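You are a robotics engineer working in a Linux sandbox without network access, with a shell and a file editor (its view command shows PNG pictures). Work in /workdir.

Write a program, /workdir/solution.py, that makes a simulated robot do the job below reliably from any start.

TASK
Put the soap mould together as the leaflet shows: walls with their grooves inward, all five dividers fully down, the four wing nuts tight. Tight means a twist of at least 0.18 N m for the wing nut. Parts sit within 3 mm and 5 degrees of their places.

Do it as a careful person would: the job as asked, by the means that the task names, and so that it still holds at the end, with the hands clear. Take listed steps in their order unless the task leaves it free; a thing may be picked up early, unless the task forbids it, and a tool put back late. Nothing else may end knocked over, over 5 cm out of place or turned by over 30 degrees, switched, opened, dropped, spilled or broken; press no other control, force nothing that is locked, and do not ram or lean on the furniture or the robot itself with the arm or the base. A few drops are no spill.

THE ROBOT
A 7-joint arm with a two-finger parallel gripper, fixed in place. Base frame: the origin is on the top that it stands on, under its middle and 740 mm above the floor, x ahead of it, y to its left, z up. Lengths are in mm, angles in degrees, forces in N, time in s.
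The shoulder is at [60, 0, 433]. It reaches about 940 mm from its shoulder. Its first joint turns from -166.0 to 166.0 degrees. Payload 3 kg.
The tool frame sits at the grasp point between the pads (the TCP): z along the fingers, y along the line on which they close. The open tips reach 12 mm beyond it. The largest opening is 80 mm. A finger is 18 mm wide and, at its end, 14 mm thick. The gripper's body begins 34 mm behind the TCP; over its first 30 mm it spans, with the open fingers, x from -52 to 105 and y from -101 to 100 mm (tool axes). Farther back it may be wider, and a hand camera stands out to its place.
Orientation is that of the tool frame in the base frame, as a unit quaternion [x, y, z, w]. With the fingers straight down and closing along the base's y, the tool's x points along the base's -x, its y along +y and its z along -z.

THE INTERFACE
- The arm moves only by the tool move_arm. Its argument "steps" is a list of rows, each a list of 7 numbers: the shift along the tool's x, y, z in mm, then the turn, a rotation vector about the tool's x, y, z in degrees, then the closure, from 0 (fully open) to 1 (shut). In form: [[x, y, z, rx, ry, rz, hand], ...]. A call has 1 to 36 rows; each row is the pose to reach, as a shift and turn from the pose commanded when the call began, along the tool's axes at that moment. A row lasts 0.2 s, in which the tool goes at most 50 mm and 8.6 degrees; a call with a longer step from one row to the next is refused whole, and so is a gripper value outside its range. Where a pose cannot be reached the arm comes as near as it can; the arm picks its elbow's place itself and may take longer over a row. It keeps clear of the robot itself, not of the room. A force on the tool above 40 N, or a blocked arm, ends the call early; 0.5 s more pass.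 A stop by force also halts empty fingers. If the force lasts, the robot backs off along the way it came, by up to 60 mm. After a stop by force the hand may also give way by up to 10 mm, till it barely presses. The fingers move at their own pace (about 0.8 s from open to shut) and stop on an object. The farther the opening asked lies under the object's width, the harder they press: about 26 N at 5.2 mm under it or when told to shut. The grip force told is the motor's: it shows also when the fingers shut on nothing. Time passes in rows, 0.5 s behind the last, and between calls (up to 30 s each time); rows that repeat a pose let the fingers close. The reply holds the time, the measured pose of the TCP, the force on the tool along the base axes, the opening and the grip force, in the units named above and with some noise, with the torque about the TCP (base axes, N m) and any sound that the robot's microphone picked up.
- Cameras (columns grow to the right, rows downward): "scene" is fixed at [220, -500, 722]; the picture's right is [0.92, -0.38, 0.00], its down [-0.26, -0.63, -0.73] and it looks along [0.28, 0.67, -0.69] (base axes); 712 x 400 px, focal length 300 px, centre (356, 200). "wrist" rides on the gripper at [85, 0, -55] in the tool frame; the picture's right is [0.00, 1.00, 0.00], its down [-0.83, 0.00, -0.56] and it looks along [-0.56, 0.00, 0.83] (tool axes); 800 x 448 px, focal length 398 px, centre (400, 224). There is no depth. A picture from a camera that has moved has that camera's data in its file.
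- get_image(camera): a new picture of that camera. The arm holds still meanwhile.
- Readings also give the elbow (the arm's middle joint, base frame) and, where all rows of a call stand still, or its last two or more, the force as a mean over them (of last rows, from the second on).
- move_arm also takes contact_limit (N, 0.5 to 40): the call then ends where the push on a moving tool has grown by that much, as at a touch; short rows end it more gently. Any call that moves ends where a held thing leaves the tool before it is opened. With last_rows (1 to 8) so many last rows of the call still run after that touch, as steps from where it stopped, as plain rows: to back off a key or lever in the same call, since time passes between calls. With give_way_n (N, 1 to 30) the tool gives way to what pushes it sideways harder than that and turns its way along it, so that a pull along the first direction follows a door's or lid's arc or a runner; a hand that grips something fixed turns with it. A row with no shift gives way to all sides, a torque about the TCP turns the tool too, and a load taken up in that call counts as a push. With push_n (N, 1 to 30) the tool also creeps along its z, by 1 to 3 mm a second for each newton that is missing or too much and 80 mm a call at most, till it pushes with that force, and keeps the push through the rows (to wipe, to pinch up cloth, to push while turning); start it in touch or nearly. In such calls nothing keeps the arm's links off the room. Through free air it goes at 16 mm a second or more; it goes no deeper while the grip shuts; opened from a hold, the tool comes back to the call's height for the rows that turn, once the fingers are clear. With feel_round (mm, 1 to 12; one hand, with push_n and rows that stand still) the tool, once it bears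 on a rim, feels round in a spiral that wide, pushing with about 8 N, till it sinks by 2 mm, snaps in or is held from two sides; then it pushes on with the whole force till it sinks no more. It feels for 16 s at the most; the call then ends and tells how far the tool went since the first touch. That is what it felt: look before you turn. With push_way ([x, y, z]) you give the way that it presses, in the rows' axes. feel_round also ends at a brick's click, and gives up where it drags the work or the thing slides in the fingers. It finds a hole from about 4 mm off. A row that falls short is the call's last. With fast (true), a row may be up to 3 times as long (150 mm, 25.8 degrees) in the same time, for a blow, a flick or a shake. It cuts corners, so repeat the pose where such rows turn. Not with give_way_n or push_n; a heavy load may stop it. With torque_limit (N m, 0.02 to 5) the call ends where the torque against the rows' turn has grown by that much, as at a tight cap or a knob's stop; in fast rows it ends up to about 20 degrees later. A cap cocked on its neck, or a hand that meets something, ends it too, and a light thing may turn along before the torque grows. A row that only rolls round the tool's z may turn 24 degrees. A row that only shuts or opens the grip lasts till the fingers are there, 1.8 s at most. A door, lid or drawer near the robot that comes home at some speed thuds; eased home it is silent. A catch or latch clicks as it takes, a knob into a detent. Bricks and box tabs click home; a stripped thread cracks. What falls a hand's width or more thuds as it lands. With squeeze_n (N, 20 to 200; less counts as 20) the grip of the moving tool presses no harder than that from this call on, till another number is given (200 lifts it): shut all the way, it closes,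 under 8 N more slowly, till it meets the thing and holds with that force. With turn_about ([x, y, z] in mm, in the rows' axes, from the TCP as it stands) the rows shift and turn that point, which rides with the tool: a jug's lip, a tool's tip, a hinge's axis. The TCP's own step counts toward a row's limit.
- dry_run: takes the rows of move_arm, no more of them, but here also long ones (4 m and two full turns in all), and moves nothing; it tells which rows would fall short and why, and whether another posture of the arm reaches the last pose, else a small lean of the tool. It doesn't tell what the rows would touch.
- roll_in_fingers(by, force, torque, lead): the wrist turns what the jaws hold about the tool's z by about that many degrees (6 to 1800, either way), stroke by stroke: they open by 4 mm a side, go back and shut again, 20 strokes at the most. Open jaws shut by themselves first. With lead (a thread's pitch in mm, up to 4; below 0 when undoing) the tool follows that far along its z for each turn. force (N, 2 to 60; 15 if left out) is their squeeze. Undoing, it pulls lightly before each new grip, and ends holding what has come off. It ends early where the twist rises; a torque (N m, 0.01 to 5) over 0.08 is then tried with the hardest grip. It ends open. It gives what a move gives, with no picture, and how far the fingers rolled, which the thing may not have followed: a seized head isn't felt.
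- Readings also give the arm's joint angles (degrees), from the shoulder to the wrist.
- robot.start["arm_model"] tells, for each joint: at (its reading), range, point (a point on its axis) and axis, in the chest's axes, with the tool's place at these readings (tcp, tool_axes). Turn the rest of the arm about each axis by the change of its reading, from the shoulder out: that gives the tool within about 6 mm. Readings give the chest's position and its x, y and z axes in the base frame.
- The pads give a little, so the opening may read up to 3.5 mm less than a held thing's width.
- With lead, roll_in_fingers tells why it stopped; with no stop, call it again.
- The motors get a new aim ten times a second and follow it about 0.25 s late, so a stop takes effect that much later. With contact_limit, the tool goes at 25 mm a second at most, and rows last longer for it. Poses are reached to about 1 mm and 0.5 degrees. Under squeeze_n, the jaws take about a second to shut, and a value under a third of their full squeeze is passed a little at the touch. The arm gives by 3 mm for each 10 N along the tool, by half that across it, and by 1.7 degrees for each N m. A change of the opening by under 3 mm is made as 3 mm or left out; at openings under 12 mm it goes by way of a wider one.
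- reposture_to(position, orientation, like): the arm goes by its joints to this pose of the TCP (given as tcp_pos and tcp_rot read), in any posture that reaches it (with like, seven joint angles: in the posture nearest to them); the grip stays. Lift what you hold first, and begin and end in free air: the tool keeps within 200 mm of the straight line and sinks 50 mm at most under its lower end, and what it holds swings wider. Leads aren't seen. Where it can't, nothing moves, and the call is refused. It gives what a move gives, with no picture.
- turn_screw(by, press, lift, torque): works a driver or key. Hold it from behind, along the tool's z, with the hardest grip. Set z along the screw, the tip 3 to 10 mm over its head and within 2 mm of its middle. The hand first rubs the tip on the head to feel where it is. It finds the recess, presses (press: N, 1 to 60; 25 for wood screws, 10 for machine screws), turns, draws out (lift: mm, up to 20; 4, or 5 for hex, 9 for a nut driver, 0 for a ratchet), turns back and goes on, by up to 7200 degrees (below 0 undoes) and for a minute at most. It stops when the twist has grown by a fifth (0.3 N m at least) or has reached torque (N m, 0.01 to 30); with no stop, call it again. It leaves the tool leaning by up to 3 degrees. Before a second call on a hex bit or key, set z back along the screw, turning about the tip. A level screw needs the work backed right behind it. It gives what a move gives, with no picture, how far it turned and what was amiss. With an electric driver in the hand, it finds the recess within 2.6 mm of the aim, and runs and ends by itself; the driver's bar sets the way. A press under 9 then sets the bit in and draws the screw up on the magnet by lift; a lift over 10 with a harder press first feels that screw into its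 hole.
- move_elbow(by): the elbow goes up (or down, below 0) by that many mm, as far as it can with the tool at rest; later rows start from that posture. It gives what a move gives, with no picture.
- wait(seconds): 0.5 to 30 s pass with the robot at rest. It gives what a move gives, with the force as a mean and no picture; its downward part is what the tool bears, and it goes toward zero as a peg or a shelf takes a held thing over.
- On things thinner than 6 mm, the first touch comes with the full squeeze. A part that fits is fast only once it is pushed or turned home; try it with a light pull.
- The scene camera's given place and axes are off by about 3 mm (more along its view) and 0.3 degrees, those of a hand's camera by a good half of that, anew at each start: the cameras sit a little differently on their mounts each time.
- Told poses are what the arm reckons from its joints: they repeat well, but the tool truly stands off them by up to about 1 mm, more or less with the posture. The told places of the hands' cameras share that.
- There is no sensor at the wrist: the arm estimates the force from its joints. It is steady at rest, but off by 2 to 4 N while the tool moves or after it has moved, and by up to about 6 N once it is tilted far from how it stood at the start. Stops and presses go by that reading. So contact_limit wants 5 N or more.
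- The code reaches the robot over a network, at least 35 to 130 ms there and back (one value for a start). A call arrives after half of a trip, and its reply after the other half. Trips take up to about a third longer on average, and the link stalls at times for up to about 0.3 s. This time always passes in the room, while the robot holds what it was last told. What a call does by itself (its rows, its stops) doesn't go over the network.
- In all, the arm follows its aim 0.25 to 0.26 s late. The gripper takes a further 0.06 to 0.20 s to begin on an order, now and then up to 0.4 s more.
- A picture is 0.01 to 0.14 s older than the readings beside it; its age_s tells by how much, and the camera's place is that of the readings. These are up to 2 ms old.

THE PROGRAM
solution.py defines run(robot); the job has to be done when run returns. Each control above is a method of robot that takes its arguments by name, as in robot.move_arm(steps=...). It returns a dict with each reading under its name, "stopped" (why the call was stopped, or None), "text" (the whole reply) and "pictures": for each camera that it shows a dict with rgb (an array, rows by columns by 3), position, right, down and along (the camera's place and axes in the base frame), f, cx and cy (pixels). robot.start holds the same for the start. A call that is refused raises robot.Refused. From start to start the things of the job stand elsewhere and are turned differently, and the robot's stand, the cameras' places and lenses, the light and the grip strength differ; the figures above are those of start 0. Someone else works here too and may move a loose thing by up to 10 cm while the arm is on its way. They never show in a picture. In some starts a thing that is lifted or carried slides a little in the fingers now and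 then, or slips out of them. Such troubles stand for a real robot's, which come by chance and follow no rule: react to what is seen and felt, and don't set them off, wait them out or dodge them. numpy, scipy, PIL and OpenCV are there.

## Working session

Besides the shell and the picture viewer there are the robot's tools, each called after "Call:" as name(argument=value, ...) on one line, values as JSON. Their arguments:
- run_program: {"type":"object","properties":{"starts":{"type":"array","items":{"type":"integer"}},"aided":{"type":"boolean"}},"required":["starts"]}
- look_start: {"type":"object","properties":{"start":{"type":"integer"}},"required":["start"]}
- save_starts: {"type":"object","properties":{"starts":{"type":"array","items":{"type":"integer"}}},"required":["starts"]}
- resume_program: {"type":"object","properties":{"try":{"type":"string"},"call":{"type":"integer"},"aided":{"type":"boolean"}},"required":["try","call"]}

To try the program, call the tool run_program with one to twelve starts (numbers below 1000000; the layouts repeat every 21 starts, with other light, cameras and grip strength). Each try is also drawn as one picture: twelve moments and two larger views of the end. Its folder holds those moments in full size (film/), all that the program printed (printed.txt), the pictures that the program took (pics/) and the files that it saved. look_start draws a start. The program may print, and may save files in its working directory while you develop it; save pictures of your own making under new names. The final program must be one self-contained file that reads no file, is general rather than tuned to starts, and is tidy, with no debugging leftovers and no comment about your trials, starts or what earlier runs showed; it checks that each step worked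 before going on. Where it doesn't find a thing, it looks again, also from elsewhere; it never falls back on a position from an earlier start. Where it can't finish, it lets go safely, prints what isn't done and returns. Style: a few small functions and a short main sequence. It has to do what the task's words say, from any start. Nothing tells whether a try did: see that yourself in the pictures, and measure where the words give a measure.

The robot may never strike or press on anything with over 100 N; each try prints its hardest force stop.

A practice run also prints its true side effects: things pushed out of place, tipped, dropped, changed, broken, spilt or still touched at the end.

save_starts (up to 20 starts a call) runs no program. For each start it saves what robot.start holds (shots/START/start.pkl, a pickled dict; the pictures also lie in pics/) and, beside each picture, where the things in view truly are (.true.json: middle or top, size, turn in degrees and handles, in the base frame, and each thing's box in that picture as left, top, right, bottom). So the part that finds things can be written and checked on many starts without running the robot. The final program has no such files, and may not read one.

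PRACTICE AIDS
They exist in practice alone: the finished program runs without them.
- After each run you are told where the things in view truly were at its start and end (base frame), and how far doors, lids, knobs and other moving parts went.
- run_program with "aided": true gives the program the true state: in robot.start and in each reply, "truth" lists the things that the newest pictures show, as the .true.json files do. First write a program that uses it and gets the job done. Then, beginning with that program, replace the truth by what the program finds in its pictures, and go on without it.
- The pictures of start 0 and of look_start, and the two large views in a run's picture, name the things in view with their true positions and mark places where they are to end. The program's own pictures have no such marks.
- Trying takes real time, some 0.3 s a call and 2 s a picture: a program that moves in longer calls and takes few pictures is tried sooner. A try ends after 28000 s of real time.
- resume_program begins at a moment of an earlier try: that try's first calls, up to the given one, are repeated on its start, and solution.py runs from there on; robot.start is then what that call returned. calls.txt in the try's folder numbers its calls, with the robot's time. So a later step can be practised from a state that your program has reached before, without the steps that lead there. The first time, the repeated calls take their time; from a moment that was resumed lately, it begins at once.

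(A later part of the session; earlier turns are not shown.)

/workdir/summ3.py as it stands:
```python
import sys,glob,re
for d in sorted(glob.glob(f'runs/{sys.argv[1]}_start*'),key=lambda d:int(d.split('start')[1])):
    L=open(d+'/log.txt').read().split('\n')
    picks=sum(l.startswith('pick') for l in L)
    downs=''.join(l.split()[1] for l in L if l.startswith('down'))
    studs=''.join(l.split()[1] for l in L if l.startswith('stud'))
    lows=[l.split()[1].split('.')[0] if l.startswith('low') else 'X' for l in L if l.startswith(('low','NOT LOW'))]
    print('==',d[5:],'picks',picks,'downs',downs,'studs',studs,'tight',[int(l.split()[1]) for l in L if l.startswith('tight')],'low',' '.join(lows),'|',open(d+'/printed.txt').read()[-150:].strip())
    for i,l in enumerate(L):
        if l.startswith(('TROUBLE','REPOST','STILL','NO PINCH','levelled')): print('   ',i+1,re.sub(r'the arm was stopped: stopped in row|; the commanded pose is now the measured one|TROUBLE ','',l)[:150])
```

Call:
run_program(starts=[74,75,76,77,78,79,80,81,82,83,84,85])

```text
start 74: the program ran to its end; ended at 1430 s after 630 calls; force stops 0; side effects: none; picture: runs/052_start74/film.png
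truly, at the start (base frame, mm): long wall middle [825.0, 225.0, 31.0], turned -90.0 degrees; end wall middle [245.0, 163.0, 31.0], turned -180.0 degrees; long wall middle [770.0, 225.0, 31.0], turned -90.0 degrees; end wall middle [245.0, 115.0, 31.0], turned -180.0 degrees; long divider middle [718.0, 225.0, 39.0], turned -90.0 degrees; long divider middle [673.0, 225.0, 39.0], turned -90.0 degrees; cross divider middle [245.0, 211.0, 39.0], turned 180.0 degrees; cross divider middle [245.0, 256.0, 39.0], turned -180.0 degrees; cross divider middle [245.0, 301.0, 39.0], turned -180.0 degrees; wing nut middle [422.0, 358.0, 14.0], turned -96.0 degrees; wing nut middle [479.0, 379.0, 14.0], turned 109.0 degrees; wing nut middle [608.0, 354.0, 13.0], turned 1.0 degrees; wing nut middle [298.0, 402.0, 13.0], turned -123.0 degrees; leaflet middle [542.0, -54.0, 133.0], turned -174.0 degrees; mould base middle [500.0, 195.0, 48.0], turned 180.0 degrees; soap mould board middle [500.0, 250.0, 10.0], turned -180.0 degrees
truly, at the end (base frame, mm): long wall middle [501.0, 267.0, 51.0], turned 180.0 degrees; end wall middle [599.0, 196.0, 51.0], turned 90.0 degrees; long wall middle [501.0, 123.0, 51.0], turned 0.0 degrees; end wall middle [402.0, 195.0, 51.0], turned -90.0 degrees; long divider middle [501.0, 218.0, 59.0], turned -180.0 degrees; long divider middle [501.0, 174.0, 59.0], turned -180.0 degrees; cross divider middle [501.0, 196.0, 59.0], turned -90.0 degrees; cross divider middle [281.0, 290.0, 35.0], turned -173.0 degrees; cross divider middle [245.0, 303.0, 39.0], turned -180.0 degrees; wing nut middle [247.0, 362.0, 17.0], turned 0.0 degrees; wing nut middle [496.0, 377.0, 17.0], turned 28.0 degrees; wing nut middle [673.0, 375.0, 17.0], turned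 -180.0 degrees; wing nut middle [322.0, 363.0, 17.0], turned 0.0 degrees; soap mould board middle [500.0, 250.0, 10.0], turned -180.0 degrees; mould base middle [500.0, 195.0, 48.0], turned 180.0 degrees
Not done: the cross dividers, the wing nuts (a cross divider is missing or cannot be gripped).

start 75: the program ran to its end; ended at 1547 s after 802 calls; force stops 0; side effects: none; picture: runs/052_start75/film.png
truly, at the start (base frame, mm): long wall middle [875.0, 175.0, 31.0], turned -90.0 degrees; end wall middle [295.0, 113.0, 31.0], turned 180.0 degrees; long wall middle [824.0, 197.0, 31.0], turned 90.0 degrees; end wall middle [295.0, 65.0, 31.0], turned 180.0 degrees; long divider middle [768.0, 175.0, 39.0], turned -90.0 degrees; long divider middle [723.0, 175.0, 39.0], turned -90.0 degrees; cross divider middle [295.0, 161.0, 39.0], turned 180.0 degrees; cross divider middle [295.0, 206.0, 39.0], turned -180.0 degrees; cross divider middle [295.0, 251.0, 39.0], turned -180.0 degrees; wing nut middle [776.0, 321.0, 14.0], turned -11.0 degrees; wing nut middle [419.0, 326.0, 14.0], turned 147.0 degrees; wing nut middle [510.0, 296.0, 13.0], turned 97.0 degrees; wing nut middle [623.0, 326.0, 13.0], turned -62.0 degrees; leaflet middle [487.0, -133.0, 133.0], turned -176.0 degrees; mould base middle [550.0, 145.0, 48.0], turned 180.0 degrees; soap mould board middle [550.0, 200.0, 10.0], turned -180.0 degrees
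truly, at the end (base frame, mm): long wall middle [555.0, 216.0, 50.0], turned 180.0 degrees; end wall middle [653.0, 144.0, 51.0], turned 90.0 degrees; long wall middle [554.0, 72.0, 50.0], turned 0.0 degrees; end wall middle [456.0, 145.0, 51.0], turned -90.0 degrees; long divider middle [555.0, 166.0, 59.0], turned 180.0 degrees; long divider middle [555.0, 123.0, 59.0], turned 180.0 degrees; cross divider middle [555.0, 144.0, 59.0], turned -90.0 degrees; cross divider middle [603.0, 144.0, 59.0], turned -90.0 degrees; cross divider middle [507.0, 144.0, 59.0], turned -90.0 degrees; wing nut middle [442.0, 218.0, 81.0], turned 53.0 degrees; wing nut middle [442.0, 70.0, 81.0], turned 36.0 degrees; wing nut middle [666.0, 70.0, 81.0], turned 29.0 degrees; wing nut middle [666.0, 218.0, 81.0], turned -142.0 degrees; mould base middle [554.0, 144.0, 48.0], turned 180.0 degrees; soap mould board middle [551.0, 201.0, 10.0], turned -180.0 degrees; leaflet middle [487.0, -133.0, 133.0], turned -176.0 degrees
The mould is together.

start 76: the program ran to its end; ended at 2383 s after 1349 calls; force stops 0; side effects: none; picture: runs/052_start76/film.png
truly, at the start (base frame, mm): long wall middle [857.0, 196.0, 31.0], turned -73.0 degrees; end wall middle [245.0, 163.0, 31.0], turned 180.0 degrees; long wall middle [770.0, 225.0, 31.0], turned -90.0 degrees; end wall middle [245.0, 115.0, 31.0], turned 180.0 degrees; long divider middle [718.0, 225.0, 39.0], turned -90.0 degrees; long divider middle [673.0, 225.0, 39.0], turned -90.0 degrees; cross divider middle [245.0, 211.0, 39.0], turned 180.0 degrees; cross divider middle [245.0, 256.0, 39.0], turned -180.0 degrees; cross divider middle [245.0, 301.0, 39.0], turned -180.0 degrees; wing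 nut middle [528.0, 344.0, 14.0], turned -94.0 degrees; wing nut middle [402.0, 388.0, 14.0], turned 80.0 degrees; wing nut middle [579.0, 397.0, 13.0], turned -43.0 degrees; wing nut middle [526.0, 392.0, 13.0], turned 177.0 degrees; leaflet middle [452.0, -83.0, 133.0], turned 173.0 degrees; mould base middle [500.0, 195.0, 48.0], turned 180.0 degrees
truly, at the end (base frame, mm): long wall middle [500.0, 267.0, 51.0], turned 180.0 degrees; end wall middle [599.0, 196.0, 51.0], turned -90.0 degrees; long wall middle [500.0, 123.0, 51.0], turned 0.0 degrees; end wall middle [400.0, 196.0, 51.0], turned -90.0 degrees; long divider middle [471.0, 385.0, 39.0], turned 0.0 degrees; long divider middle [498.0, 174.0, 59.0], turned 180.0 degrees; cross divider middle [245.0, 211.0, 39.0], turned -180.0 degrees; cross divider middle [245.0, 256.0, 39.0], turned -180.0 degrees; cross divider middle [245.0, 301.0, 39.0], turned -180.0 degrees; wing nut middle [647.0, 375.0, 17.0], turned 126.0 degrees; wing nut middle [251.0, 365.0, 17.0], turned 2.0 degrees; wing nut middle [695.0, 381.0, 17.0], turned 60.0 degrees; wing nut middle [325.0, 367.0, 17.0], turned 0.0 degrees; soap mould board middle [500.0, 250.0, 10.0], turned -180.0 degrees; mould base middle [501.0, 195.0, 48.0], turned 180.0 degrees
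Not done: the long dividers, the cross dividers, the wing nuts (the long divider does not go in).

start 77: the program ran to its end; ended at 1963 s after 952 calls; force stops 0; side effects: none; picture: runs/052_start77/film.png
truly, at the start (base frame, mm): long wall middle [903.0, 160.0, 31.0], turned 93.0 degrees; end wall middle [295.0, 113.0, 31.0], turned 180.0 degrees; long wall middle [839.0, 236.0, 31.0], turned 91.0 degrees; end wall middle [295.0, 65.0, 31.0], turned 180.0 degrees; long divider middle [768.0, 175.0, 39.0], turned -90.0 degrees; long divider middle [723.0, 175.0, 39.0], turned -90.0 degrees; cross divider middle [295.0, 161.0, 39.0], turned 180.0 degrees; cross divider middle [295.0, 206.0, 39.0], turned 180.0 degrees; cross divider middle [295.0, 251.0, 39.0], turned 180.0 degrees; wing nut middle [390.0, 332.0, 14.0], turned 100.0 degrees; wing nut middle [499.0, 269.0, 14.0], turned -17.0 degrees; wing nut middle [450.0, 357.0, 12.0], turned -136.0 degrees; wing nut middle [700.0, 323.0, 13.0], turned 0.0 degrees; mould base middle [550.0, 145.0, 48.0], turned 180.0 degrees; soap mould board middle [550.0, 200.0, 10.0], turned 180.0 degrees; leaflet middle [490.0, -114.0, 133.0], turned -174.0 degrees
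truly, at the end (base frame, mm): long wall middle [554.0, 217.0, 50.0], turned 179.0 degrees; end wall middle [651.0, 143.0, 51.0], turned 89.0 degrees; long wall middle [551.0, 73.0, 50.0], turned -1.0 degrees; end wall middle [454.0, 146.0, 51.0], turned -91.0 degrees; long divider middle [553.0, 166.0, 59.0], turned 179.0 degrees; long divider middle [553.0, 123.0, 59.0], turned 179.0 degrees; cross divider middle [553.0, 145.0, 59.0], turned -91.0 degrees; cross divider middle [601.0, 144.0, 59.0], turned -91.0 degrees; cross divider middle [505.0, 145.0, 59.0], turned -91.0 degrees; wing nut middle [662.0, 69.0, 81.0], turned 27.0 degrees; wing nut middle [441.0, 221.0, 81.0], turned -123.0 degrees; wing nut middle [438.0, 73.0, 81.0], turned 38.0 degrees; wing nut middle [665.0, 217.0, 81.0], turned -128.0 degrees; mould base middle [552.0, 145.0, 48.0], turned 179.0 degrees; soap mould board middle [551.0, 200.0, 10.0], turned -180.0 degrees; leaflet middle [490.0, -114.0, 133.0], turned -174.0 degrees
The mould is together.

start 78: the program ran to its end; ended at 1898 s after 950 calls; force stops 1, the hardest at 40 N; side effects: none; picture: runs/052_start78/film.png
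truly, at the start (base frame, mm): long wall middle [614.0, -617.0, 30.0], turned -166.0 degrees; end wall middle [76.0, -270.0, 31.0], turned 135.0 degrees; long wall middle [492.0, -597.0, 31.0], turned -135.0 degrees; end wall middle [43.0, -304.0, 31.0], turned 135.0 degrees; long divider middle [455.0, -561.0, 39.0], turned -135.0 degrees; long divider middle [423.0, -529.0, 39.0], turned -135.0 degrees; cross divider middle [110.0, -236.0, 39.0], turned 135.0 degrees; cross divider middle [142.0, -204.0, 39.0], turned 135.0 degrees; cross divider middle [174.0, -172.0, 39.0], turned 135.0 degrees; wing nut middle [516.0, -416.0, 14.0], turned 132.0 degrees; wing nut middle [378.0, -251.0, 14.0], turned 41.0 degrees; wing nut middle [384.0, -302.0, 13.0], turned 177.0 degrees; wing nut middle [437.0, -333.0, 13.0], turned -144.0 degrees
truly, at the end (base frame, mm): long wall middle [332.0, -378.0, 50.0], turned 133.0 degrees; end wall middle [346.0, -500.0, 51.0], turned 43.0 degrees; long wall middle [227.0, -478.0, 50.0], turned -47.0 degrees; end wall middle [212.0, -356.0, 51.0], turned -137.0 degrees; long divider middle [295.0, -414.0, 59.0], turned 133.0 degrees; long divider middle [264.0, -443.0, 59.0], turned 133.0 degrees; cross divider middle [279.0, -429.0, 59.0], turned 43.0 degrees; cross divider middle [312.0, -463.0, 59.0], turned 43.0 degrees; cross divider middle [246.0, -394.0, 59.0], turned 43.0 degrees; wing nut middle [410.0, -458.0, 81.0], turned -27.0 degrees; wing nut middle [149.0, -397.0, 81.0], turned -53.0 degrees; wing nut middle [256.0, -295.0, 81.0], turned -32.0 degrees; wing nut middle [302.0, -560.0, 81.0], turned -42.0 degrees; mould base middle [279.0, -427.0, 48.0], turned 133.0 degrees; soap mould board middle [319.0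, -389.0, 10.0], turned 135.0 degrees; leaflet middle [62.0, -676.0, 133.0], turned 138.0 degrees
The mould is together.

start 79: the program ran to its end; ended at 1638 s after 778 calls; force stops 0; side effects: none; picture: runs/052_start79/film.png
truly, at the start (base frame, mm): long wall middle [721.0, -436.0, 31.0], turned -133.0 degrees; end wall middle [324.0, -22.0, 31.0], turned 135.0 degrees; long wall middle [739.0, -350.0, 31.0], turned -135.0 degrees; end wall middle [290.0, -56.0, 31.0], turned 135.0 degrees; long divider middle [702.0, -313.0, 39.0], turned -135.0 degrees; long divider middle [670.0, -281.0, 39.0], turned -135.0 degrees; cross divider middle [358.0, 11.0, 39.0], turned 135.0 degrees; cross divider middle [390.0, 43.0, 39.0], turned 135.0 degrees; cross divider middle [421.0, 75.0, 39.0], turned 135.0 degrees; wing nut middle [533.0, 47.0, 13.0], turned 134.0 degrees; leaflet middle [320.0, -406.0, 133.0], turned 136.0 degrees; mould base middle [527.0, -180.0, 48.0], turned 135.0 degrees; soap mould board middle [566.0, -141.0, 10.0], turned 135.0 degrees
truly, at the end (base frame, mm): long wall middle [578.0, -130.0, 50.0], turned 133.0 degrees; end wall middle [592.0, -252.0, 51.0], turned 43.0 degrees; long wall middle [472.0, -228.0, 50.0], turned -47.0 degrees; end wall middle [458.0, -107.0, 51.0], turned -137.0 degrees; long divider middle [541.0, -165.0, 59.0], turned 133.0 degrees; long divider middle [510.0, -194.0, 59.0], turned 133.0 degrees; cross divider middle [525.0, -180.0, 59.0], turned 43.0 degrees; cross divider middle [558.0, -215.0, 59.0], turned 43.0 degrees; cross divider middle [492.0, -145.0, 59.0], turned 43.0 degrees; wing nut middle [656.0, -211.0, 81.0], turned -5.0 degrees; wing nut middle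 [547.0, -311.0, 81.0], turned 172.0 degrees; wing nut middle [504.0, -46.0, 81.0], turned 22.0 degrees; wing nut middle [395.0, -146.0, 81.0], turned -2.0 degrees; mould base middle [525.0, -179.0, 48.0], turned 133.0 degrees; soap mould board middle [567.0, -141.0, 10.0], turned 135.0 degrees; leaflet middle [320.0, -406.0, 133.0], turned 136.0 degrees
The mould is together.

start 80: the program ran to its end; ended at 1609 s after 797 calls; force stops 0; side effects: none; picture: runs/052_start80/film.png
truly, at the start (base frame, mm): long wall middle [899.0, 172.0, 31.0], turned 91.0 degrees; end wall middle [295.0, 113.0, 31.0], turned 180.0 degrees; long wall middle [820.0, 175.0, 31.0], turned -90.0 degrees; end wall middle [295.0, 65.0, 31.0], turned 180.0 degrees; long divider middle [768.0, 175.0, 39.0], turned -90.0 degrees; long divider middle [723.0, 175.0, 39.0], turned -90.0 degrees; cross divider middle [295.0, 161.0, 39.0], turned 180.0 degrees; cross divider middle [295.0, 206.0, 39.0], turned -180.0 degrees; cross divider middle [295.0, 251.0, 39.0], turned -180.0 degrees; wing nut middle [494.0, 289.0, 14.0], turned -55.0 degrees; wing nut middle [513.0, 356.0, 12.0], turned -106.0 degrees; wing nut middle [461.0, 355.0, 13.0], turned -56.0 degrees; wing nut middle [693.0, 300.0, 13.0], turned 88.0 degrees; mould base middle [550.0, 145.0, 48.0], turned 180.0 degrees; soap mould board middle [550.0, 200.0, 10.0], turned -180.0 degrees; leaflet middle [546.0, -158.0, 133.0], turned -177.0 degrees
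truly, at the end (base frame, mm): long wall middle [556.0, 216.0, 50.0], turned 179.0 degrees; end wall middle [654.0, 143.0, 51.0], turned 89.0 degrees; long wall middle [554.0, 72.0, 50.0], turned -1.0 degrees; end wall middle [456.0, 144.0, 51.0], turned -91.0 degrees; long divider middle [556.0, 165.0, 59.0], turned 179.0 degrees; long divider middle [555.0, 122.0, 59.0], turned 179.0 degrees; cross divider middle [555.0, 143.0, 59.0], turned -91.0 degrees; cross divider middle [603.0, 143.0, 59.0], turned -91.0 degrees; cross divider middle [507.0, 145.0, 59.0], turned -91.0 degrees; wing nut middle [441.0, 71.0, 81.0], turned -150.0 degrees; wing nut middle [665.0, 69.0, 81.0], turned -151.0 degrees; wing nut middle [443.0, 219.0, 81.0], turned 47.0 degrees; wing nut middle [667.0, 217.0, 81.0], turned -137.0 degrees; mould base middle [554.0, 144.0, 48.0], turned 179.0 degrees; soap mould board middle [551.0, 201.0, 10.0], turned -180.0 degrees; leaflet middle [546.0, -158.0, 133.0], turned -177.0 degrees
The mould is together.

start 81: the program ran to its end; ended at 2724 s after 1326 calls; force stops 0; side effects: none; picture: runs/052_start81/film.png
truly, at the start (base frame, mm): long wall middle [881.0, 240.0, 31.0], turned -96.0 degrees; end wall middle [295.0, 213.0, 31.0], turned 180.0 degrees; long wall middle [806.0, 250.0, 31.0], turned -87.0 degrees; end wall middle [295.0, 165.0, 31.0], turned 180.0 degrees; long divider middle [768.0, 275.0, 39.0], turned -90.0 degrees; long divider middle [723.0, 275.0, 39.0], turned -90.0 degrees; cross divider middle [295.0, 261.0, 39.0], turned 180.0 degrees; cross divider middle [295.0, 306.0, 39.0], turned 180.0 degrees; cross divider middle [295.0, 351.0, 39.0], turned 180.0 degrees; wing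 nut middle [395.0, 467.0, 10.0], turned 126.0 degrees; wing nut middle [394.0, 351.0, 14.0], turned -60.0 degrees; wing nut middle [629.0, 422.0, 13.0], turned -10.0 degrees; wing nut middle [529.0, 451.0, 13.0], turned 155.0 degrees; leaflet middle [540.0, -60.0, 133.0], turned -166.0 degrees; mould base middle [550.0, 245.0, 48.0], turned 180.0 degrees; soap mould board middle [550.0, 300.0, 10.0], turned 180.0 degrees
truly, at the end (base frame, mm): long wall middle [553.0, 321.0, 51.0], turned 178.0 degrees; long wall middle [548.0, 176.0, 50.0], turned -2.0 degrees; end wall middle [452.0, 252.0, 51.0], turned -91.0 degrees; long divider middle [552.0, 271.0, 59.0], turned 178.0 degrees; long divider middle [551.0, 228.0, 59.0], turned 178.0 degrees; cross divider middle [503.0, 251.0, 59.0], turned -92.0 degrees; wing nut middle [371.0, 485.0, 6.0], turned 180.0 degrees; wing nut middle [436.0, 178.0, 81.0], turned 49.0 degrees; wing nut middle [665.0, 319.0, 81.0], turned -130.0 degrees; soap mould board middle [551.0, 300.0, 10.0], turned -180.0 degrees; mould base middle [550.0, 249.0, 48.0], turned 178.0 degrees
ENOUGH

start 82: the program ran to its end; ended at 1570 s after 780 calls; force stops 0; side effects: none; picture: runs/052_start82/film.png
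truly, at the start (base frame, mm): long wall middle [919.0, -12.0, 30.0], turned -116.0 degrees; end wall middle [295.0, -87.0, 31.0], turned 180.0 degrees; long wall middle [820.0, -25.0, 31.0], turned -90.0 degrees; end wall middle [295.0, -135.0, 31.0], turned 180.0 degrees; long divider middle [768.0, -25.0, 39.0], turned -90.0 degrees; long divider middle [723.0, -25.0, 39.0], turned -90.0 degrees; cross divider middle [295.0, -39.0, 39.0], turned 180.0 degrees; cross divider middle [295.0, 6.0, 39.0], turned 180.0 degrees; cross divider middle [295.0, 51.0, 39.0], turned 180.0 degrees; wing nut middle [615.0, 116.0, 14.0], turned 115.0 degrees; wing nut middle [711.0, 132.0, 14.0], turned 172.0 degrees; wing nut middle [543.0, 160.0, 12.0], turned -93.0 degrees; wing nut middle [529.0, 66.0, 13.0], turned -140.0 degrees; leaflet middle [503.0, -338.0, 133.0], turned -177.0 degrees; mould base middle [550.0, -55.0, 48.0], turned 180.0 degrees; soap mould board middle [550.0, 0.0, 10.0], turned 180.0 degrees
truly, at the end (base frame, mm): long wall middle [554.0, 15.0, 50.0], turned 179.0 degrees; end wall middle [651.0, -59.0, 51.0], turned 89.0 degrees; long wall middle [552.0, -129.0, 50.0], turned -1.0 degrees; end wall middle [454.0, -56.0, 51.0], turned -91.0 degrees; long divider middle [554.0, -36.0, 59.0], turned 179.0 degrees; long divider middle [553.0, -79.0, 59.0], turned 179.0 degrees; cross divider middle [553.0, -58.0, 59.0], turned -91.0 degrees; cross divider middle [601.0, -58.0, 59.0], turned -91.0 degrees; cross divider middle [505.0, -57.0, 59.0], turned -91.0 degrees; wing nut middle [665.0, 16.0, 81.0], turned -160.0 degrees; wing nut middle [663.0, -132.0, 81.0], turned -175.0 degrees; wing nut middle [439.0, -129.0, 81.0], turned -178.0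 degrees; wing nut middle [441.0, 19.0, 81.0], turned 19.0 degrees; mould base middle [552.0, -57.0, 48.0], turned 179.0 degrees; soap mould board middle [551.0, 0.0, 10.0], turned -180.0 degrees; leaflet middle [503.0, -338.0, 133.0], turned -177.0 degrees
The mould is together.

start 83: the program ran to its end; ended at 1769 s after 823 calls; force stops 0; side effects: none; picture: runs/052_start83/film.png
truly, at the start (base frame, mm): long wall middle [901.0, 172.0, 31.0], turned 71.0 degrees; end wall middle [295.0, 113.0, 31.0], turned 180.0 degrees; long wall middle [820.0, 175.0, 31.0], turned -90.0 degrees; end wall middle [295.0, 65.0, 31.0], turned 180.0 degrees; long divider middle [768.0, 175.0, 39.0], turned -90.0 degrees; long divider middle [723.0, 175.0, 39.0], turned -90.0 degrees; cross divider middle [295.0, 161.0, 39.0], turned 180.0 degrees; cross divider middle [295.0, 206.0, 39.0], turned -180.0 degrees; cross divider middle [295.0, 251.0, 39.0], turned -180.0 degrees; wing nut middle [414.0, 329.0, 14.0], turned 86.0 degrees; wing nut middle [332.0, 348.0, 14.0], turned -84.0 degrees; wing nut middle [754.0, 306.0, 13.0], turned 66.0 degrees; wing nut middle [656.0, 340.0, 13.0], turned -150.0 degrees; mould base middle [550.0, 145.0, 48.0], turned 180.0 degrees; soap mould board middle [550.0, 200.0, 10.0], turned -180.0 degrees; leaflet middle [499.0, -152.0, 133.0], turned 164.0 degrees
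truly, at the end (base frame, mm): long wall middle [557.0, 221.0, 50.0], turned 179.0 degrees; end wall middle [654.0, 146.0, 51.0], turned 89.0 degrees; long wall middle [554.0, 76.0, 50.0], turned -1.0 degrees; end wall middle [457.0, 150.0, 51.0], turned -91.0 degrees; long divider middle [557.0, 170.0, 59.0], turned 179.0 degrees; long divider middle [556.0, 127.0, 59.0], turned 179.0 degrees; cross divider middle [556.0, 148.0, 59.0], turned -91.0 degrees; cross divider middle [604.0, 147.0, 59.0], turned -91.0 degrees; cross divider middle [508.0, 150.0, 59.0], turned -91.0 degrees; wing nut middle [441.0, 77.0, 81.0], turned -143.0 degrees; wing nut middle [665.0, 71.0, 81.0], turned 37.0 degrees; wing nut middle [668.0, 219.0, 81.0], turned -133.0 degrees; wing nut middle [444.0, 225.0, 81.0], turned 62.0 degrees; mould base middle [555.0, 148.0, 48.0], turned 179.0 degrees; soap mould board middle [551.0, 201.0, 10.0], turned -180.0 degrees; leaflet middle [499.0, -152.0, 133.0], turned 164.0 degrees
The mould is together.

start 84: the program ran to its end; ended at 1911 s after 927 calls; force stops 1, the hardest at 40 N; side effects: none; picture: runs/052_start84/film.png
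truly, at the start (base frame, mm): long wall middle [874.0, -16.0, 29.0], turned 123.0 degrees; end wall middle [245.0, -137.0, 31.0], turned -180.0 degrees; long wall middle [770.0, -75.0, 31.0], turned -90.0 degrees; end wall middle [245.0, -185.0, 31.0], turned -180.0 degrees; long divider middle [718.0, -75.0, 39.0], turned -90.0 degrees; long divider middle [673.0, -75.0, 39.0], turned -90.0 degrees; cross divider middle [245.0, -89.0, 39.0], turned 180.0 degrees; cross divider middle [245.0, -44.0, 39.0], turned -180.0 degrees; cross divider middle [245.0, 1.0, 39.0], turned -180.0 degrees; wing nut middle [402.0, 22.0, 14.0], turned 172.0 degrees; wing nut middle [295.0, 109.0, 12.0], turned 159.0 degrees; wing nut middle [365.0, 58.0, 13.0], turned -124.0 degrees; wing nut middle [595.0, 63.0, 13.0], turned -171.0 degrees; leaflet middle [531.0, -426.0, 133.0], turned -175.0 degrees
truly, at the end (base frame, mm): long wall middle [504.0, -34.0, 50.0], turned 179.0 degrees; end wall middle [601.0, -108.0, 51.0], turned 89.0 degrees; long wall middle [500.0, -178.0, 50.0], turned -1.0 degrees; end wall middle [403.0, -103.0, 51.0], turned -91.0 degrees; long divider middle [503.0, -84.0, 59.0], turned 178.0 degrees; long divider middle [502.0, -127.0, 59.0], turned 178.0 degrees; cross divider middle [502.0, -105.0, 59.0], turned -91.0 degrees; cross divider middle [550.0, -107.0, 59.0], turned -91.0 degrees; cross divider middle [454.0, -104.0, 59.0], turned -91.0 degrees; wing nut middle [615.0, -34.0, 81.0], turned -166.0 degrees; wing nut middle [391.0, -29.0, 81.0], turned 19.0 degrees; wing nut middle [388.0, -177.0, 81.0], turned -11.0 degrees; wing nut middle [612.0, -182.0, 81.0], turned 11.0 degrees; mould base middle [501.0, -106.0, 48.0], turned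 179.0 degrees; soap mould board middle [501.0, -50.0, 10.0], turned 180.0 degrees; leaflet middle [531.0, -426.0, 133.0], turned -175.0 degrees
The mould is together.

start 85: the program ran to its end; ended at 1816 s after 864 calls; force stops 0; side effects: none; picture: runs/052_start85/film.png
truly, at the start (base frame, mm): long wall middle [750.0, -429.0, 31.0], turned 36.0 degrees; end wall middle [324.0, -22.0, 31.0], turned 135.0 degrees; long wall middle [739.0, -350.0, 31.0], turned -135.0 degrees; end wall middle [290.0, -56.0, 31.0], turned 135.0 degrees; long divider middle [702.0, -313.0, 39.0], turned -135.0 degrees; long divider middle [670.0, -281.0, 39.0], turned -135.0 degrees; cross divider middle [358.0, 11.0, 39.0], turned 135.0 degrees; cross divider middle [390.0, 43.0, 39.0], turned 135.0 degrees; cross divider middle [421.0, 75.0, 39.0], turned 135.0 degrees; wing nut middle [787.0, -166.0, 14.0], turned -76.0 degrees; wing nut middle [749.0, -101.0, 12.0], turned 94.0 degrees; wing nut middle [624.0, -46.0, 13.0], turned -74.0 degrees; soap mould board middle [566.0, -141.0, 10.0], turned 135.0 degrees; mould base middle [527.0, -180.0, 48.0], turned 135.0 degrees
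truly, at the end (base frame, mm): long wall middle [580.0, -130.0, 50.0], turned 135.0 degrees; end wall middle [600.0, -251.0, 51.0], turned 45.0 degrees; long wall middle [479.0, -233.0, 50.0], turned -45.0 degrees; end wall middle [459.0, -112.0, 51.0], turned -135.0 degrees; long divider middle [544.0, -166.0, 59.0], turned 135.0 degrees; long divider middle [514.0, -197.0, 59.0], turned 135.0 degrees; cross divider middle [530.0, -181.0, 59.0], turned 46.0 degrees; cross divider middle [563.0, -216.0, 59.0], turned 45.0 degrees; cross divider middle [495.0, -148.0, 59.0], turned 45.0 degrees; wing nut middle [661.0, -208.0, 81.0], turned 5.0 degrees; wing nut middle [502.0, -50.0, 81.0], turned -161.0 degrees; wing nut middle [397.0, -155.0, 81.0], turned -11.0 degrees; wing nut middle [556.0, -313.0, 81.0], turned -13.0 degrees; mould base middle [529.0, -181.0, 48.0], turned 135.0 degrees; soap mould board middle [567.0, -142.0, 10.0], turned 135.0 degrees; leaflet middle [295.0, -365.0, 133.0], turned 124.0 degrees
The mould is together.
```

```bash
cd /workdir; python summ3.py 052
```

```text
== 052_start74 picks 7 downs 0000000 studs  tight [] low 56 58 [-0 58 [ 71 [ 73 [-0 86 70 [-0 | Not done: the cross dividers, the wing nuts (a cross divider is missing or cannot be gripped).
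    24 stand_nuts  5: the held thing left the tool 99.60 [349.8 390.5  55.7] 0.00
    82 stand_nuts  17: the held thing left the tool 459.10 [576.4 348.8  86.2] 0.00
    139 place  6: the held thing left the tool 711.20 [298.7 115.8 130.4] 0.00
    194 place  4: the held thing left the tool 929.20 [317.  268.1 183.7] 0.00
    207 place a cross divider is missing or cannot be gripped 1011.40 [193.6 291.7 234.6] 79.70
    220 place a cross divider is missing or cannot be gripped 1112.70 [193.7 291.5 234.6] 79.70
    233 place a cross divider is missing or cannot be gripped 1213.10 [194.3 292.1 234. ] 79.70
    246 place a cross divider is missing or cannot be gripped 1311.80 [194.4 291.7 233.8] 79.70
    259 place a cross divider is missing or cannot be gripped 1412.00 [194.1 291.5 234.1] 79.70
== 052_start75 picks 5 downs 0010000000 studs 01012340101234 tight [11, 11, 11, 11] low 73 [-0 118 [ 84 [-0 58 [-0 73 [-0 73 103 117 58 | The mould is together.
== 052_start76 picks 6 downs 0000012012345678901234567890123456789012345678901234567890123456789 studs  tight [] low 86 [ 73 73 [ 73 [ 58 [-0 73 [ [-0 [-0 [-0 [-0 [ [-0 | Not done: the long dividers, the cross dividers, the wing nuts (the long divider does not go in).
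    41 stand_nuts  11: the held thing left the tool 160.70 [374.2 369.1  73.7] 0.00
    124 place  8: the held thing left the tool 624.30 [495.9 188.  175.2] 0.00
    175 levelled [ 0.79 -0.17 -0.03  0.08  0.63  0.1 ] [0.3, 1.2, -0.1]
    184 levelled [ 0.18 -0.23  0.71  0.09 -0.47  0.23] [1.2, 1.0, 1.1]
    202 levelled [-0.58  0.21  0.21  0.    0.52 -0.17] [-0.1, 1.8, 0.2]
    208 levelled [-1.16  0.45  0.32  0.07  1.06  0.11] [0.1, 0.8, 0.2]
    213 levelled [-1.35  0.39  0.58  0.13  0.41 -0.4 ] [-0.1, 0.5, 0.4]
    218 levelled [ 0.02  0.18  0.03 -0.05 -1.    0.06] [-1.1, 0.2, 0.6]
    227 levelled [-0.41  0.43  3.16 -0.09  0.53 -0.2 ] [0.6, 0.9, -0.2]
    233 levelled [-1.   -0.66  0.9  -0.12  0.58 -0.16] [-0.3, 0.9, 0.0]
    239 levelled [ 0.47 -0.19  1.11 -0.07 -0.81 -0.06] [-1.0, 0.6, 0.8]
    244 levelled [-0.07  0.08  0.08  0.03 -1.04  0.1 ] [0.0, 0.9, 0.3]
    249 levelled [-0.43  0.25 -0.1  -0.15  0.67  0.36] [-0.2, 1.1, -0.9]
    256 levelled [-0.73  0.32 -0.02 -0.16 -0.57  0.07] [-0.4, -0.3, -0.6]
    257 place the long divider does not go in 1061.80 [499.1 269.2 130.9] 3.10
    258 STILL HELD
    283 levelled [-1.09  0.25 -1.31  0.04  0.79  0.04] [0.3, 1.3, -0.1]
    288 levelled [-1.02 -0.49  0.49 -0.12  0.98 -0.05] [-0.1, 0.5, 0.1]
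    293 levelled [-0.39  0.51 -0.37  0.    0.39  0.16] [0.9, 0.6, 0.3]
    299 levelled [-0.47 -0.43  1.19  0.    0.5  -0.4 ] [0.1, 1.2, 0.6]
    304 levelled [-0.53 -0.57  0.01 -0.07  0.42  0.07] [-0.9, 1.0, -0.6]
    309 levelled [-1.28 -0.08  0.21 -0.32  0.41  0.16] [0.8, 1.4, 1.0]
    314 levelled [-1.19  0.2   0.28 -0.14  0.84  0.02] [-0.4, 1.1, -0.1]
    319 levelled [-0.84  0.24 -0.2  -0.19  0.72  0.05] [-0.6, 1.5, 1.1]
    325 levelled [-0.04 -0.52  2.94 -0.06  0.62  0.08] [0.1, 1.0, 0.0]
    331 levelled [ 0.24  0.22  0.54 -0.02 -0.7  -0.04] [-0.5, 1.2, 0.0]
    332 place the long divider does not go in 1318.30 [499.7 268.  132.6] 3.10
    333 STILL HELD
    357 levelled [-0.39  0.44 -2.92 -0.05  0.37 -0.  ] [0.3, 1.7, 0.2]
    363 levelled [-0.08 -0.32  0.55 -0.06  0.59 -0.02] [-0.1, 0.4, -1.3]
    368 levelled [-0.6   0.1  -0.18 -0.13  0.57  0.14] [0.1, 1.9, 0.7]
    374 levelled [-0.67  0.15  0.28  0.    1.22 -0.15] [0.0, 0.7, 0.4]
    379 levelled [-0.56 -0.31  0.29 -0.33  0.64  0.09] [-0.5, 0.9, 2.9]
    384 levelled [-0.47  0.28  0.52 -0.04  0.77 -0.32] [-0.2, 1.4, 0.2]
    389 levelled [-0.81 -0.26  0.22 -0.03  0.64  0.11] [0.8, 2.3, -0.1]
    394 levelled [-1.54 -0.12 -0.1  -0.1   0.79 -0.3 ] [-0.6, 1.0, 0.1]
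    400 levelled [-0.45  0.33  0.67 -0.09  0.66 -0.26] [0.2, 0.0, 0.8]
    407 levelled [-0.59 -0.41  2.31  0.05  0.74  0.27] [-0.5, 0.6, 0.7]
    408 place the long divider does not go in 1574.90 [499.6 269.1 136.8] 3.10
    409 STILL HELD
    434 levelled [-0.67 -0.4  -1.23 -0.19  0.7   0.13] [0.5, 0.7, 0.5]
    439 levelled [-0.45  0.23 -0.11  0.29  0.56  0.04] [0.1, 0.4, 1.1]
    444 levelled [-1.58  0.6   0.15  0.01  0.58 -0.25] [-0.1, 0.9, 1.2]
    449 levelled [-1.45  0.48  0.62 -0.26  0.89 -0.1 ] [0.3, 0.0, 0.9]
    454 levelled [-1.    0.05  0.2   0.3   0.43  0.14] [0.4, 2.0, 0.5]
    460 levelled [ 0.03  0.19  0.69 -0.32  0.44 -0.05] [0.7, 1.5, -0.9]
    466 levelled [-0.35  0.05  0.79  0.06 -0.87 -0.26] [0.1, 1.7, 0.7]
    472 levelled [ 0.48  0.01  1.55 -0.31  0.56 -0.04] [0.6, -0.2, 0.5]
    477 levelled [-1.18 -0.08  0.15 -0.02  0.6   0.11] [-0.4, 2.4, 1.2]
    483 levelled [ 0.28 -0.11  0.86 -0.24 -0.67  0.1 ] [0.8, 1.3, 0.4]
    484 place the long divider does not go in 1832.80 [500.7 269.9 132.5] 3.10
    485 STILL HELD
    510 levelled [-0.38  0.48 -1.48 -0.14  0.77 -0.03] [-0.6, 0.2, 1.8]
    515 levelled [-0.09  0.29  0.05 -0.01  0.63 -0.31] [0.4, -0.1, -0.4]
    520 levelled [-0.92 -0.41  0.18 -0.04  0.31  0.01] [-0.5, 0.5, 0.7]
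    526 levelled [-0.44 -0.53  0.8   0.09  0.65 -0.31] [-0.1, 0.1, 2.2]
    531 levelled [-0.38 -0.33  0.15  0.32  0.3  -0.36] [-0.3, 0.8, 0.5]
    536 levelled [-1.05  0.01  0.22 -0.13  0.56 -0.31] [-0.7, 1.7, 0.9]
    541 levelled [-1.7   0.11  0.27 -0.32  0.66 -0.02] [0.8, 1.4, 1.0]
    546 levelled [-1.11  0.42  0.    0.19  0.81  0.13] [0.5, 0.3, 1.0]
    552 levelled [-0.52  0.29  2.84 -0.01  0.88  0.02] [0.7, 0.6, 1.6]
    558 levelled [ 0.05 -0.78  0.23  0.22 -0.43 -0.05] [0.8, -0.3, -0.4]
    559 place the long divider does not go in 2079.30 [499.9 269.8 132.8] 3.10
    560 STILL HELD
    584 levelled [-0.58  0.1  -1.99  0.15 -0.76  0.13] [0.3, 0.9, 1.9]
    589 levelled [-0.62 -0.16 -0.09  0.02 -0.74 -0.01] [0.7, 1.3, 0.6]
    595 levelled [-1.19  0.61  1.48  0.18  0.82 -0.25] [-0.7, 0.2, -0.2]
    600 levelled [-0.96  0.19  0.22 -0.2   0.46  0.09] [0.9, -0.2, 0.9]
    605 levelled [-1.58  0.25  0.44 -0.1   0.56 -0.26] [0.1, 1.2, 0.2]
    611 levelled [-0.71  0.15  0.41 -0.09  0.78 -0.13] [-0.7, 2.1, 0.8]
    616 levelled [-0.02  0.24  0.38 -0.1  -0.73  0.06] [-0.3, -0.1, 0.9]
    621 levelled [ 0.43 -0.23 -0.95 -0.02 -1.01 -0.39] [-0.8, -0.2, 1.5]
    630 levelled [-0.23 -0.53  2.22  0.14  0.8   0.2 ] [-0.1, -0.2, 1.1]
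    636 levelled [ 0.31  0.32  0.55  0.03 -1.15 -0.42] [0.3, -0.4, 0.8]
    637 place the long divider does not go in 2350.80 [500.2 268.5 133.6] 3.10
    638 STILL HELD
== 052_start77 picks 11 downs 000000000 studs 001234001 tight [11, 11, 11, 11] low 77 58 [-0 100 [-0 41 [-0 41 [ 58 [ 70 [-0 73 73 [ 85 [ 58 [ 72 88 88 58 | The mould is together.
    24 stand_nuts  1: the held thing left the tool 102.50 [423.4 276.1  60.6] 0.00
    97 stand_nuts  4: the held thing left the tool 533.00 [506.8 300.6  73.6] 0.00
== 052_start78 picks 6 downs 0000000123456789000 studs 0000 tight [11, 11, 11, 11] low 73 [-0 40 [-0 58 [ 73 [ 41 [ 73 [-0 103 103 118 58 | The mould is together.
    151 levelled [-1.43 -0.24 -5.8   0.04  0.31 -0.07] [-0.1, 0.6, -1.2]
    163 levelled [-2.43 -0.73 -9.   -0.01  0.7   0.09] [-1.1, 0.3, -0.7]
    172 levelled [ 1.98 -1.18  7.01  0.05  0.37 -0.05] [-1.4, 0.0, 0.1]
    180 levelled [ 0.19  0.29  0.1   0.08 -0.66 -0.09] [-0.4, 1.2, 1.2]
    189 levelled [ 1.11 -0.41 -0.18  0.11 -0.44  0.03] [-1.2, 0.5, 0.4]
    199 levelled [ 0.36 -0.21  0.22 -0.29  0.01  0.15] [-2.0, 1.9, 1.4]
    208 levelled [ 0.46 -0.02  1.07 -0.21 -0.74 -0.1 ] [-0.7, 0.4, -0.5]
    218 levelled [ 0.31 -0.56 -0.66 -0.28 -0.14 -0.19] [-1.9, 1.0, 0.2]
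    226 levelled [ 0.49  0.48  0.74  0.07 -0.38 -0.06] [-1.2, 1.7, 0.2]
    245 place the cross divider is not down in its place 916.60 [ 311.1 -461.1  157.4] 15.00
== 052_start79 picks 6 downs 000000000 studs 00100 tight [11, 11, 11, 11] low 47 [-0 58 [-0 71 [ 58 [ 88 [ 73 [ 73 103 118 43 | The mould is together.
== 052_start80 picks 7 downs 000000000 studs 00100 tight [11, 11, 11, 11] low 32 [-0 58 [-0 85 [ 73 [ 85 [-0 58 [ X [ 88 118 118 58 | The mould is together.
== 052_start81 picks 20 downs 000000000 studs 000 tight [12, 11, 11] low 86 [-0 73 43 [ 72 70 [ 58 [-0 73 73 [-0 88 | ENOUGH
    22 stand_nuts the fingers missed a part 93.20 [398.5 468.7  23.4] 0.00
    43 stand_nuts the fingers missed a part 187.60 [391.1 479.7  24.3] 0.00
    64 stand_nuts the fingers missed a part 289.70 [394.9 473.3  22.5] 0.00
    85 stand_nuts the fingers missed a part 399.70 [386.5 482.1  21.2] 0.00
    106 stand_nuts the fingers missed a part 504.40 [391.5 475.9  23.1] 0.00
    127 stand_nuts the fingers missed a part 596.60 [383.  484.8  21.3] 0.00
    215 place  8: the held thing left the tool 922.90 [294.4 304.9 167.5] 0.00
    259 fasten  1: the held thing left the tool 1130.90 [615.  433.6  73.4] 0.00
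    322 fasten the fingers missed a part 1779.50 [382.4 475.5  22.7] 0.00
    332 fasten the fingers missed a part 1877.80 [380.6 475.1  22.9] 0.00
    342 fasten the fingers missed a part 1970.30 [379.1 474.6  22.2] 0.00
    374 fasten  3: the held thing left the tool 2322.30 [377.7 473.9  28.3] 0.00
    383 fasten the fingers missed a part 2420.10 [377.7 476.7  24.3] 0.00
    392 fasten the fingers missed a part 2514.60 [375.7 478.9  22.4] 0.00
    401 fasten the fingers missed a part 2605.00 [378.6 477.2  25. ] 0.00
    422 fasten the fingers missed a part 2721.10 [377.2 482.4  24.8] 0.00
== 052_start82 picks 6 downs 0010000000 studs 001001 tight [11, 11, 11, 11] low 62 [ 73 [ 58 [-0 73 [ 87 [ 73 [-0 103 73 58 | The mould is together.
== 052_start83 picks 6 downs 0010000000 studs 00123400 tight [11, 11, 11, 11] low 56 [-0 58 [-0 58 [-0 88 [ 40 [ 58 [ 73 73 88 [ 118 58 | The mould is together.
    205 fasten a wing nut has slipped in the fingers 1280.40 [664.2  71.3 109. ] 30.70
    206 STILL HELD
== 052_start84 picks 6 downs 0000001000 studs 01234000 tight [11, 11, 11, 11] low 94 [ 58 [-0 73 [ 71 [-0 58 [0 X [-0 103 X 118 | The mould is together.
    132 place  8: the held thing left the tool 732.60 [717.7 -74.3 141.3] 0.00
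    145 place  7: the held thing left the tool 816.60 [718.3 -74.7 155.8] 0.00
    166 levelled [-0.13  0.03 -2.26  0.12 -0.23  0.11] [1.6, 1.4, 1.8]
== 052_start85 picks 8 downs 000000000 studs 0000 tight [11, 11, 11, 11] low 77 [-0 58 [ 57 [ 86 83 [-0 73 [-0 85 [ 73 [ 73 103 73 58 | The mould is together.
    50 stand_nuts  7: the held thing left the tool 284.20 [ 797.9 -188.3   86.5] 0.00
    102 place  7: the held thing left the tool 628.00 [ 738.  -350.2  137.2] 0.00
```

```bash
cd /workdir; sed -n 108,180p runs/052_start76/log.txt | cut -c1-220; cat pick.py
```

```text
[22] held 0.74 [-0.2  -0.07  0.13  0.11 -0.22 -0.06] False
[23] mould 0.77 [-0.18 -0.14  0.05 -0.01  0.01 -0.06]
down 0 None [ 0.36 -0.01  0.23  0.23  0.16 -0.05] [-1.1, 0.7, 7.6]
[24] seated 0.74 [-0.15  0.42 -0.38  0.05 -0.11 -0.17] -0.14
[25] again 0.68 [ 1.1  -0.45 -0.09 -0.    0.14  0.11]
closed 17.80 34.00 [-0.2, 0.4, -0.3] [ 0.29 -0.31 -0.42  0.04  0.23  0.09]
marks 0.76 [-0.44 -0.07 -0.19] -0.00 [-0.5  -0.09 -0.22]
[26] held 0.76 [-0.44  0.1  -0.07 -0.33 -0.19  0.06] False
[27] mould 0.74 [ 0.08  0.73 -0.82  0.05 -0.   -0.19]
marks 0.75 [-0.41 -0.09 -0.17] 0.00 [-0.47 -0.11 -0.19]
[28] held 0.75 [-0.41  0.1  -0.09 -0.34 -0.17  0.05] False
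[29] mould 0.69 [-0.05 -0.01 -0.16  0.04  0.01 -0.04]
down 0 stopped in row 1 [ 0.13  0.77 -0.01  0.13  0.01 -0.14] [-0.1, 1.7, -0.8]
[30] seated 0.73 [ 0.11 -0.28 -0.14  0.18 -0.18  0.11] 0.24
[31] again 0.84 [-0.2  -0.47  0.14 -0.33 -0.03 -0.11]
closed 8.00 34.10 [0.0, 0.8, 0.6] [-0.1   0.4  -0.69 -0.25 -0.12 -0.16]
TROUBLE place the arm was stopped: stopped in row 8: the held thing left the tool; the commanded pose is now the measured one 624.30 [495.9 188.  175.2] 0.00
follow 0.56 [500.14 195.7   27.95   0.16   0.07  -0.02]
found cross divider 0.85 0.70 0 [-256.   59.   34.]
found cross divider 0.82 0.70 0 [-256.  104.   34.]
found cross divider 0.82 0.63 0 [-255.   15.   33.]
found long divider 0.75 0.67 0 [173.  28.  32.]
found long divider 0.78 0.66 0 [217.  29.  32.]
found end wall 0.74 0.65 0 [-256.  -81.   25.]
doubt end wall 0.00 0.36 15 [-358.  -19.   23.]
mount [-2.19 -0.42  0.28  0.06  0.14 -0.1 ] [500.04 195.78  28.    -0.06   0.03   0.09]
places end wall 353 1 [array([-358.,  -20.,   23.]), array([-60.,   0.,  42.])]
[32] close
[33] close
[34] close
[35] close
[36] close
fits [(0.7, 0.86, 0, -56.0, -2.0, 43.0), (0.7, 0.86, 0, -56.0, -2.0, 43.0), (0.68, 0.87, 0, -56.0, -2.0, 43.0), (0.7, 0.84, 180, -56.0, -2.0, 43.0)]
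[37] fallen end wall 0 [-56.  -2.  43.]
speck 0.63 [146.88 180.17   5.88] 0.99
speck 0.59 [-174.11  171.79    5.86] 0.85
speck 0.62 [193.88 182.22   5.88] 0.74
speck 0.62 [-250.11  169.7     5.86] 0.98
[38] again 0.67 [ 0.31 -0.31  0.32  0.   -0.01  0.06]
closed 8.00 34.30 [-0.4, 0.9, 0.6] [ 0.24 -0.22  0.15 -0.33  0.11 -0.02]
marks 0.80 [-0.82 -0.54 -0.01] 0.00 [-0.81 -0.61 -0.03]
[39] held 0.82 [-0.82 -0.03 -0.54 -0.09 -0.01 -0.02] False
[40] mould 0.66 [ 0.41 -0.29  0.01  0.05  0.   -0.23]
marks 0.73 [-0.79 -0.51  0.03] 0.01 [-0.81 -0.61 -0.07]
[41] held 0.80 [-0.79 -0.04 -0.51 -0.08  0.03 -0.01] False
[42] mould 0.62 [-0.01  0.1   0.06  0.04  0.01 -0.02]
down 0 None [-0.39 -1.08 -0.31  0.04 -0.02  0.15] [-1.4, 0.3, 6.6]
[43] seated 0.75 [-0.04 -0.49  1.56  0.41  0.19 -0.09] 1.79
[44] again 0.79 [ 0.48  0.27 -0.08  0.   -0.07 -0.02]
closed 8.00 34.20 [0.2, 0.0, -0.5] [-0.11 -0.16 -0.4   0.19  0.16  0.08]
marks 0.79 [-1.01  0.95  0.01] -0.00 [-1.13  1.35  0.06]
[45] held 0.79 [-1.01 -0.08  0.95  0.12  0.01  0.02] False
[46] mould 0.63 [ 0.19 -0.33  0.65 -0.19 -0.03 -0.07]
marks 0.73 [-0.61  0.78 -0.49] 0.05 [-1.14  1.29  0.05]
[47] held 0.74 [-0.61 -0.07  0.78  0.03 -0.49  0.02] False
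[48] mould 0.64 [ 0.19  0.3  -0.08  0.02  0.02  0.04]
down 0 stopped in row 1 [-0.02 -0.64 -0.88  0.13 -0.36  0.05] [-0.9, 0.4, -0.8]
[49] seated 0.80 [ 0.1   0.42  0.96 -0.13 -1.   -0.04] 2.12
[50] again 0.84 [-0.38  0.42  0.07  0.15 -0.02  0.03]
closed 3.10 34.00 [0.4, 0.8, -0.1] [ 0.03 -0.04  0.07 -0.17 -0.22  0.01]
marks 0.54 [-0.49 -0.01  0.13] 0.02 [-0.55 -0.08  0.  ]
[51] held 0.75 [-0.49 -0.24 -0.01  0.36  0.13  0.12] False
[52] mould 0.64 [ 0.01  0.26 -0.17  0.14 -0.04  0.03]
marks 0.54 [-0.5  -0.02  0.14] 0.01 [-0.55 -0.05  0.05]
[53] held 0.77 [-0.5  -0.23 -0.01  0.36  0.14  0.11] False
[54] mould 0.63 [-0.19 -0.28  0.05  0.09 -0.05 -0.  ]
down 0 stopped in row 6 [ -0.49   0.58 -43.8    0.1   -0.03  -0.36] [-1.4, 1.2, -0.3]
levelled [ 0.79 -0.17 -0.03  0.08  0.63  0.1 ] [0.3, 1.2, -0.1]
marks 0.48 [-0.48  0.31 -0.03] 0.04 [-0.61  0.19 -0.28]
[55] held 0.77 [-0.48 -0.21  0.31  0.36 -0.03  0.09] False
[56] mould 0.64 [ 0.33 -0.05  0.07  0.06  0.03  0.04]
marks 0.48 [-0.45  0.27 -0.03] 0.03 [-0.59  0.08 -0.37]
[57] held 0.78 [-0.45 -0.22  0.28  0.35 -0.03  0.1 ] False
from dev import *
ims=[]
for a in sys.argv[1:]:
    d,k=a.split(':'); f=sorted(glob.glob(f'runs/{d}/v*.pkl'))[int(k)-1]
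    v,ts=load(f); im=overlay(v,ts[-1:],1,None,others=ts[:-1]); im=cv2.resize(im,None,fx=.66,fy=.66,interpolation=cv2.INTER_AREA); cv2.putText(im,a,(5,15),0,.5,(0,255,255),1); ims.append(im)
sheet(ims,min(3,len(ims)))
```

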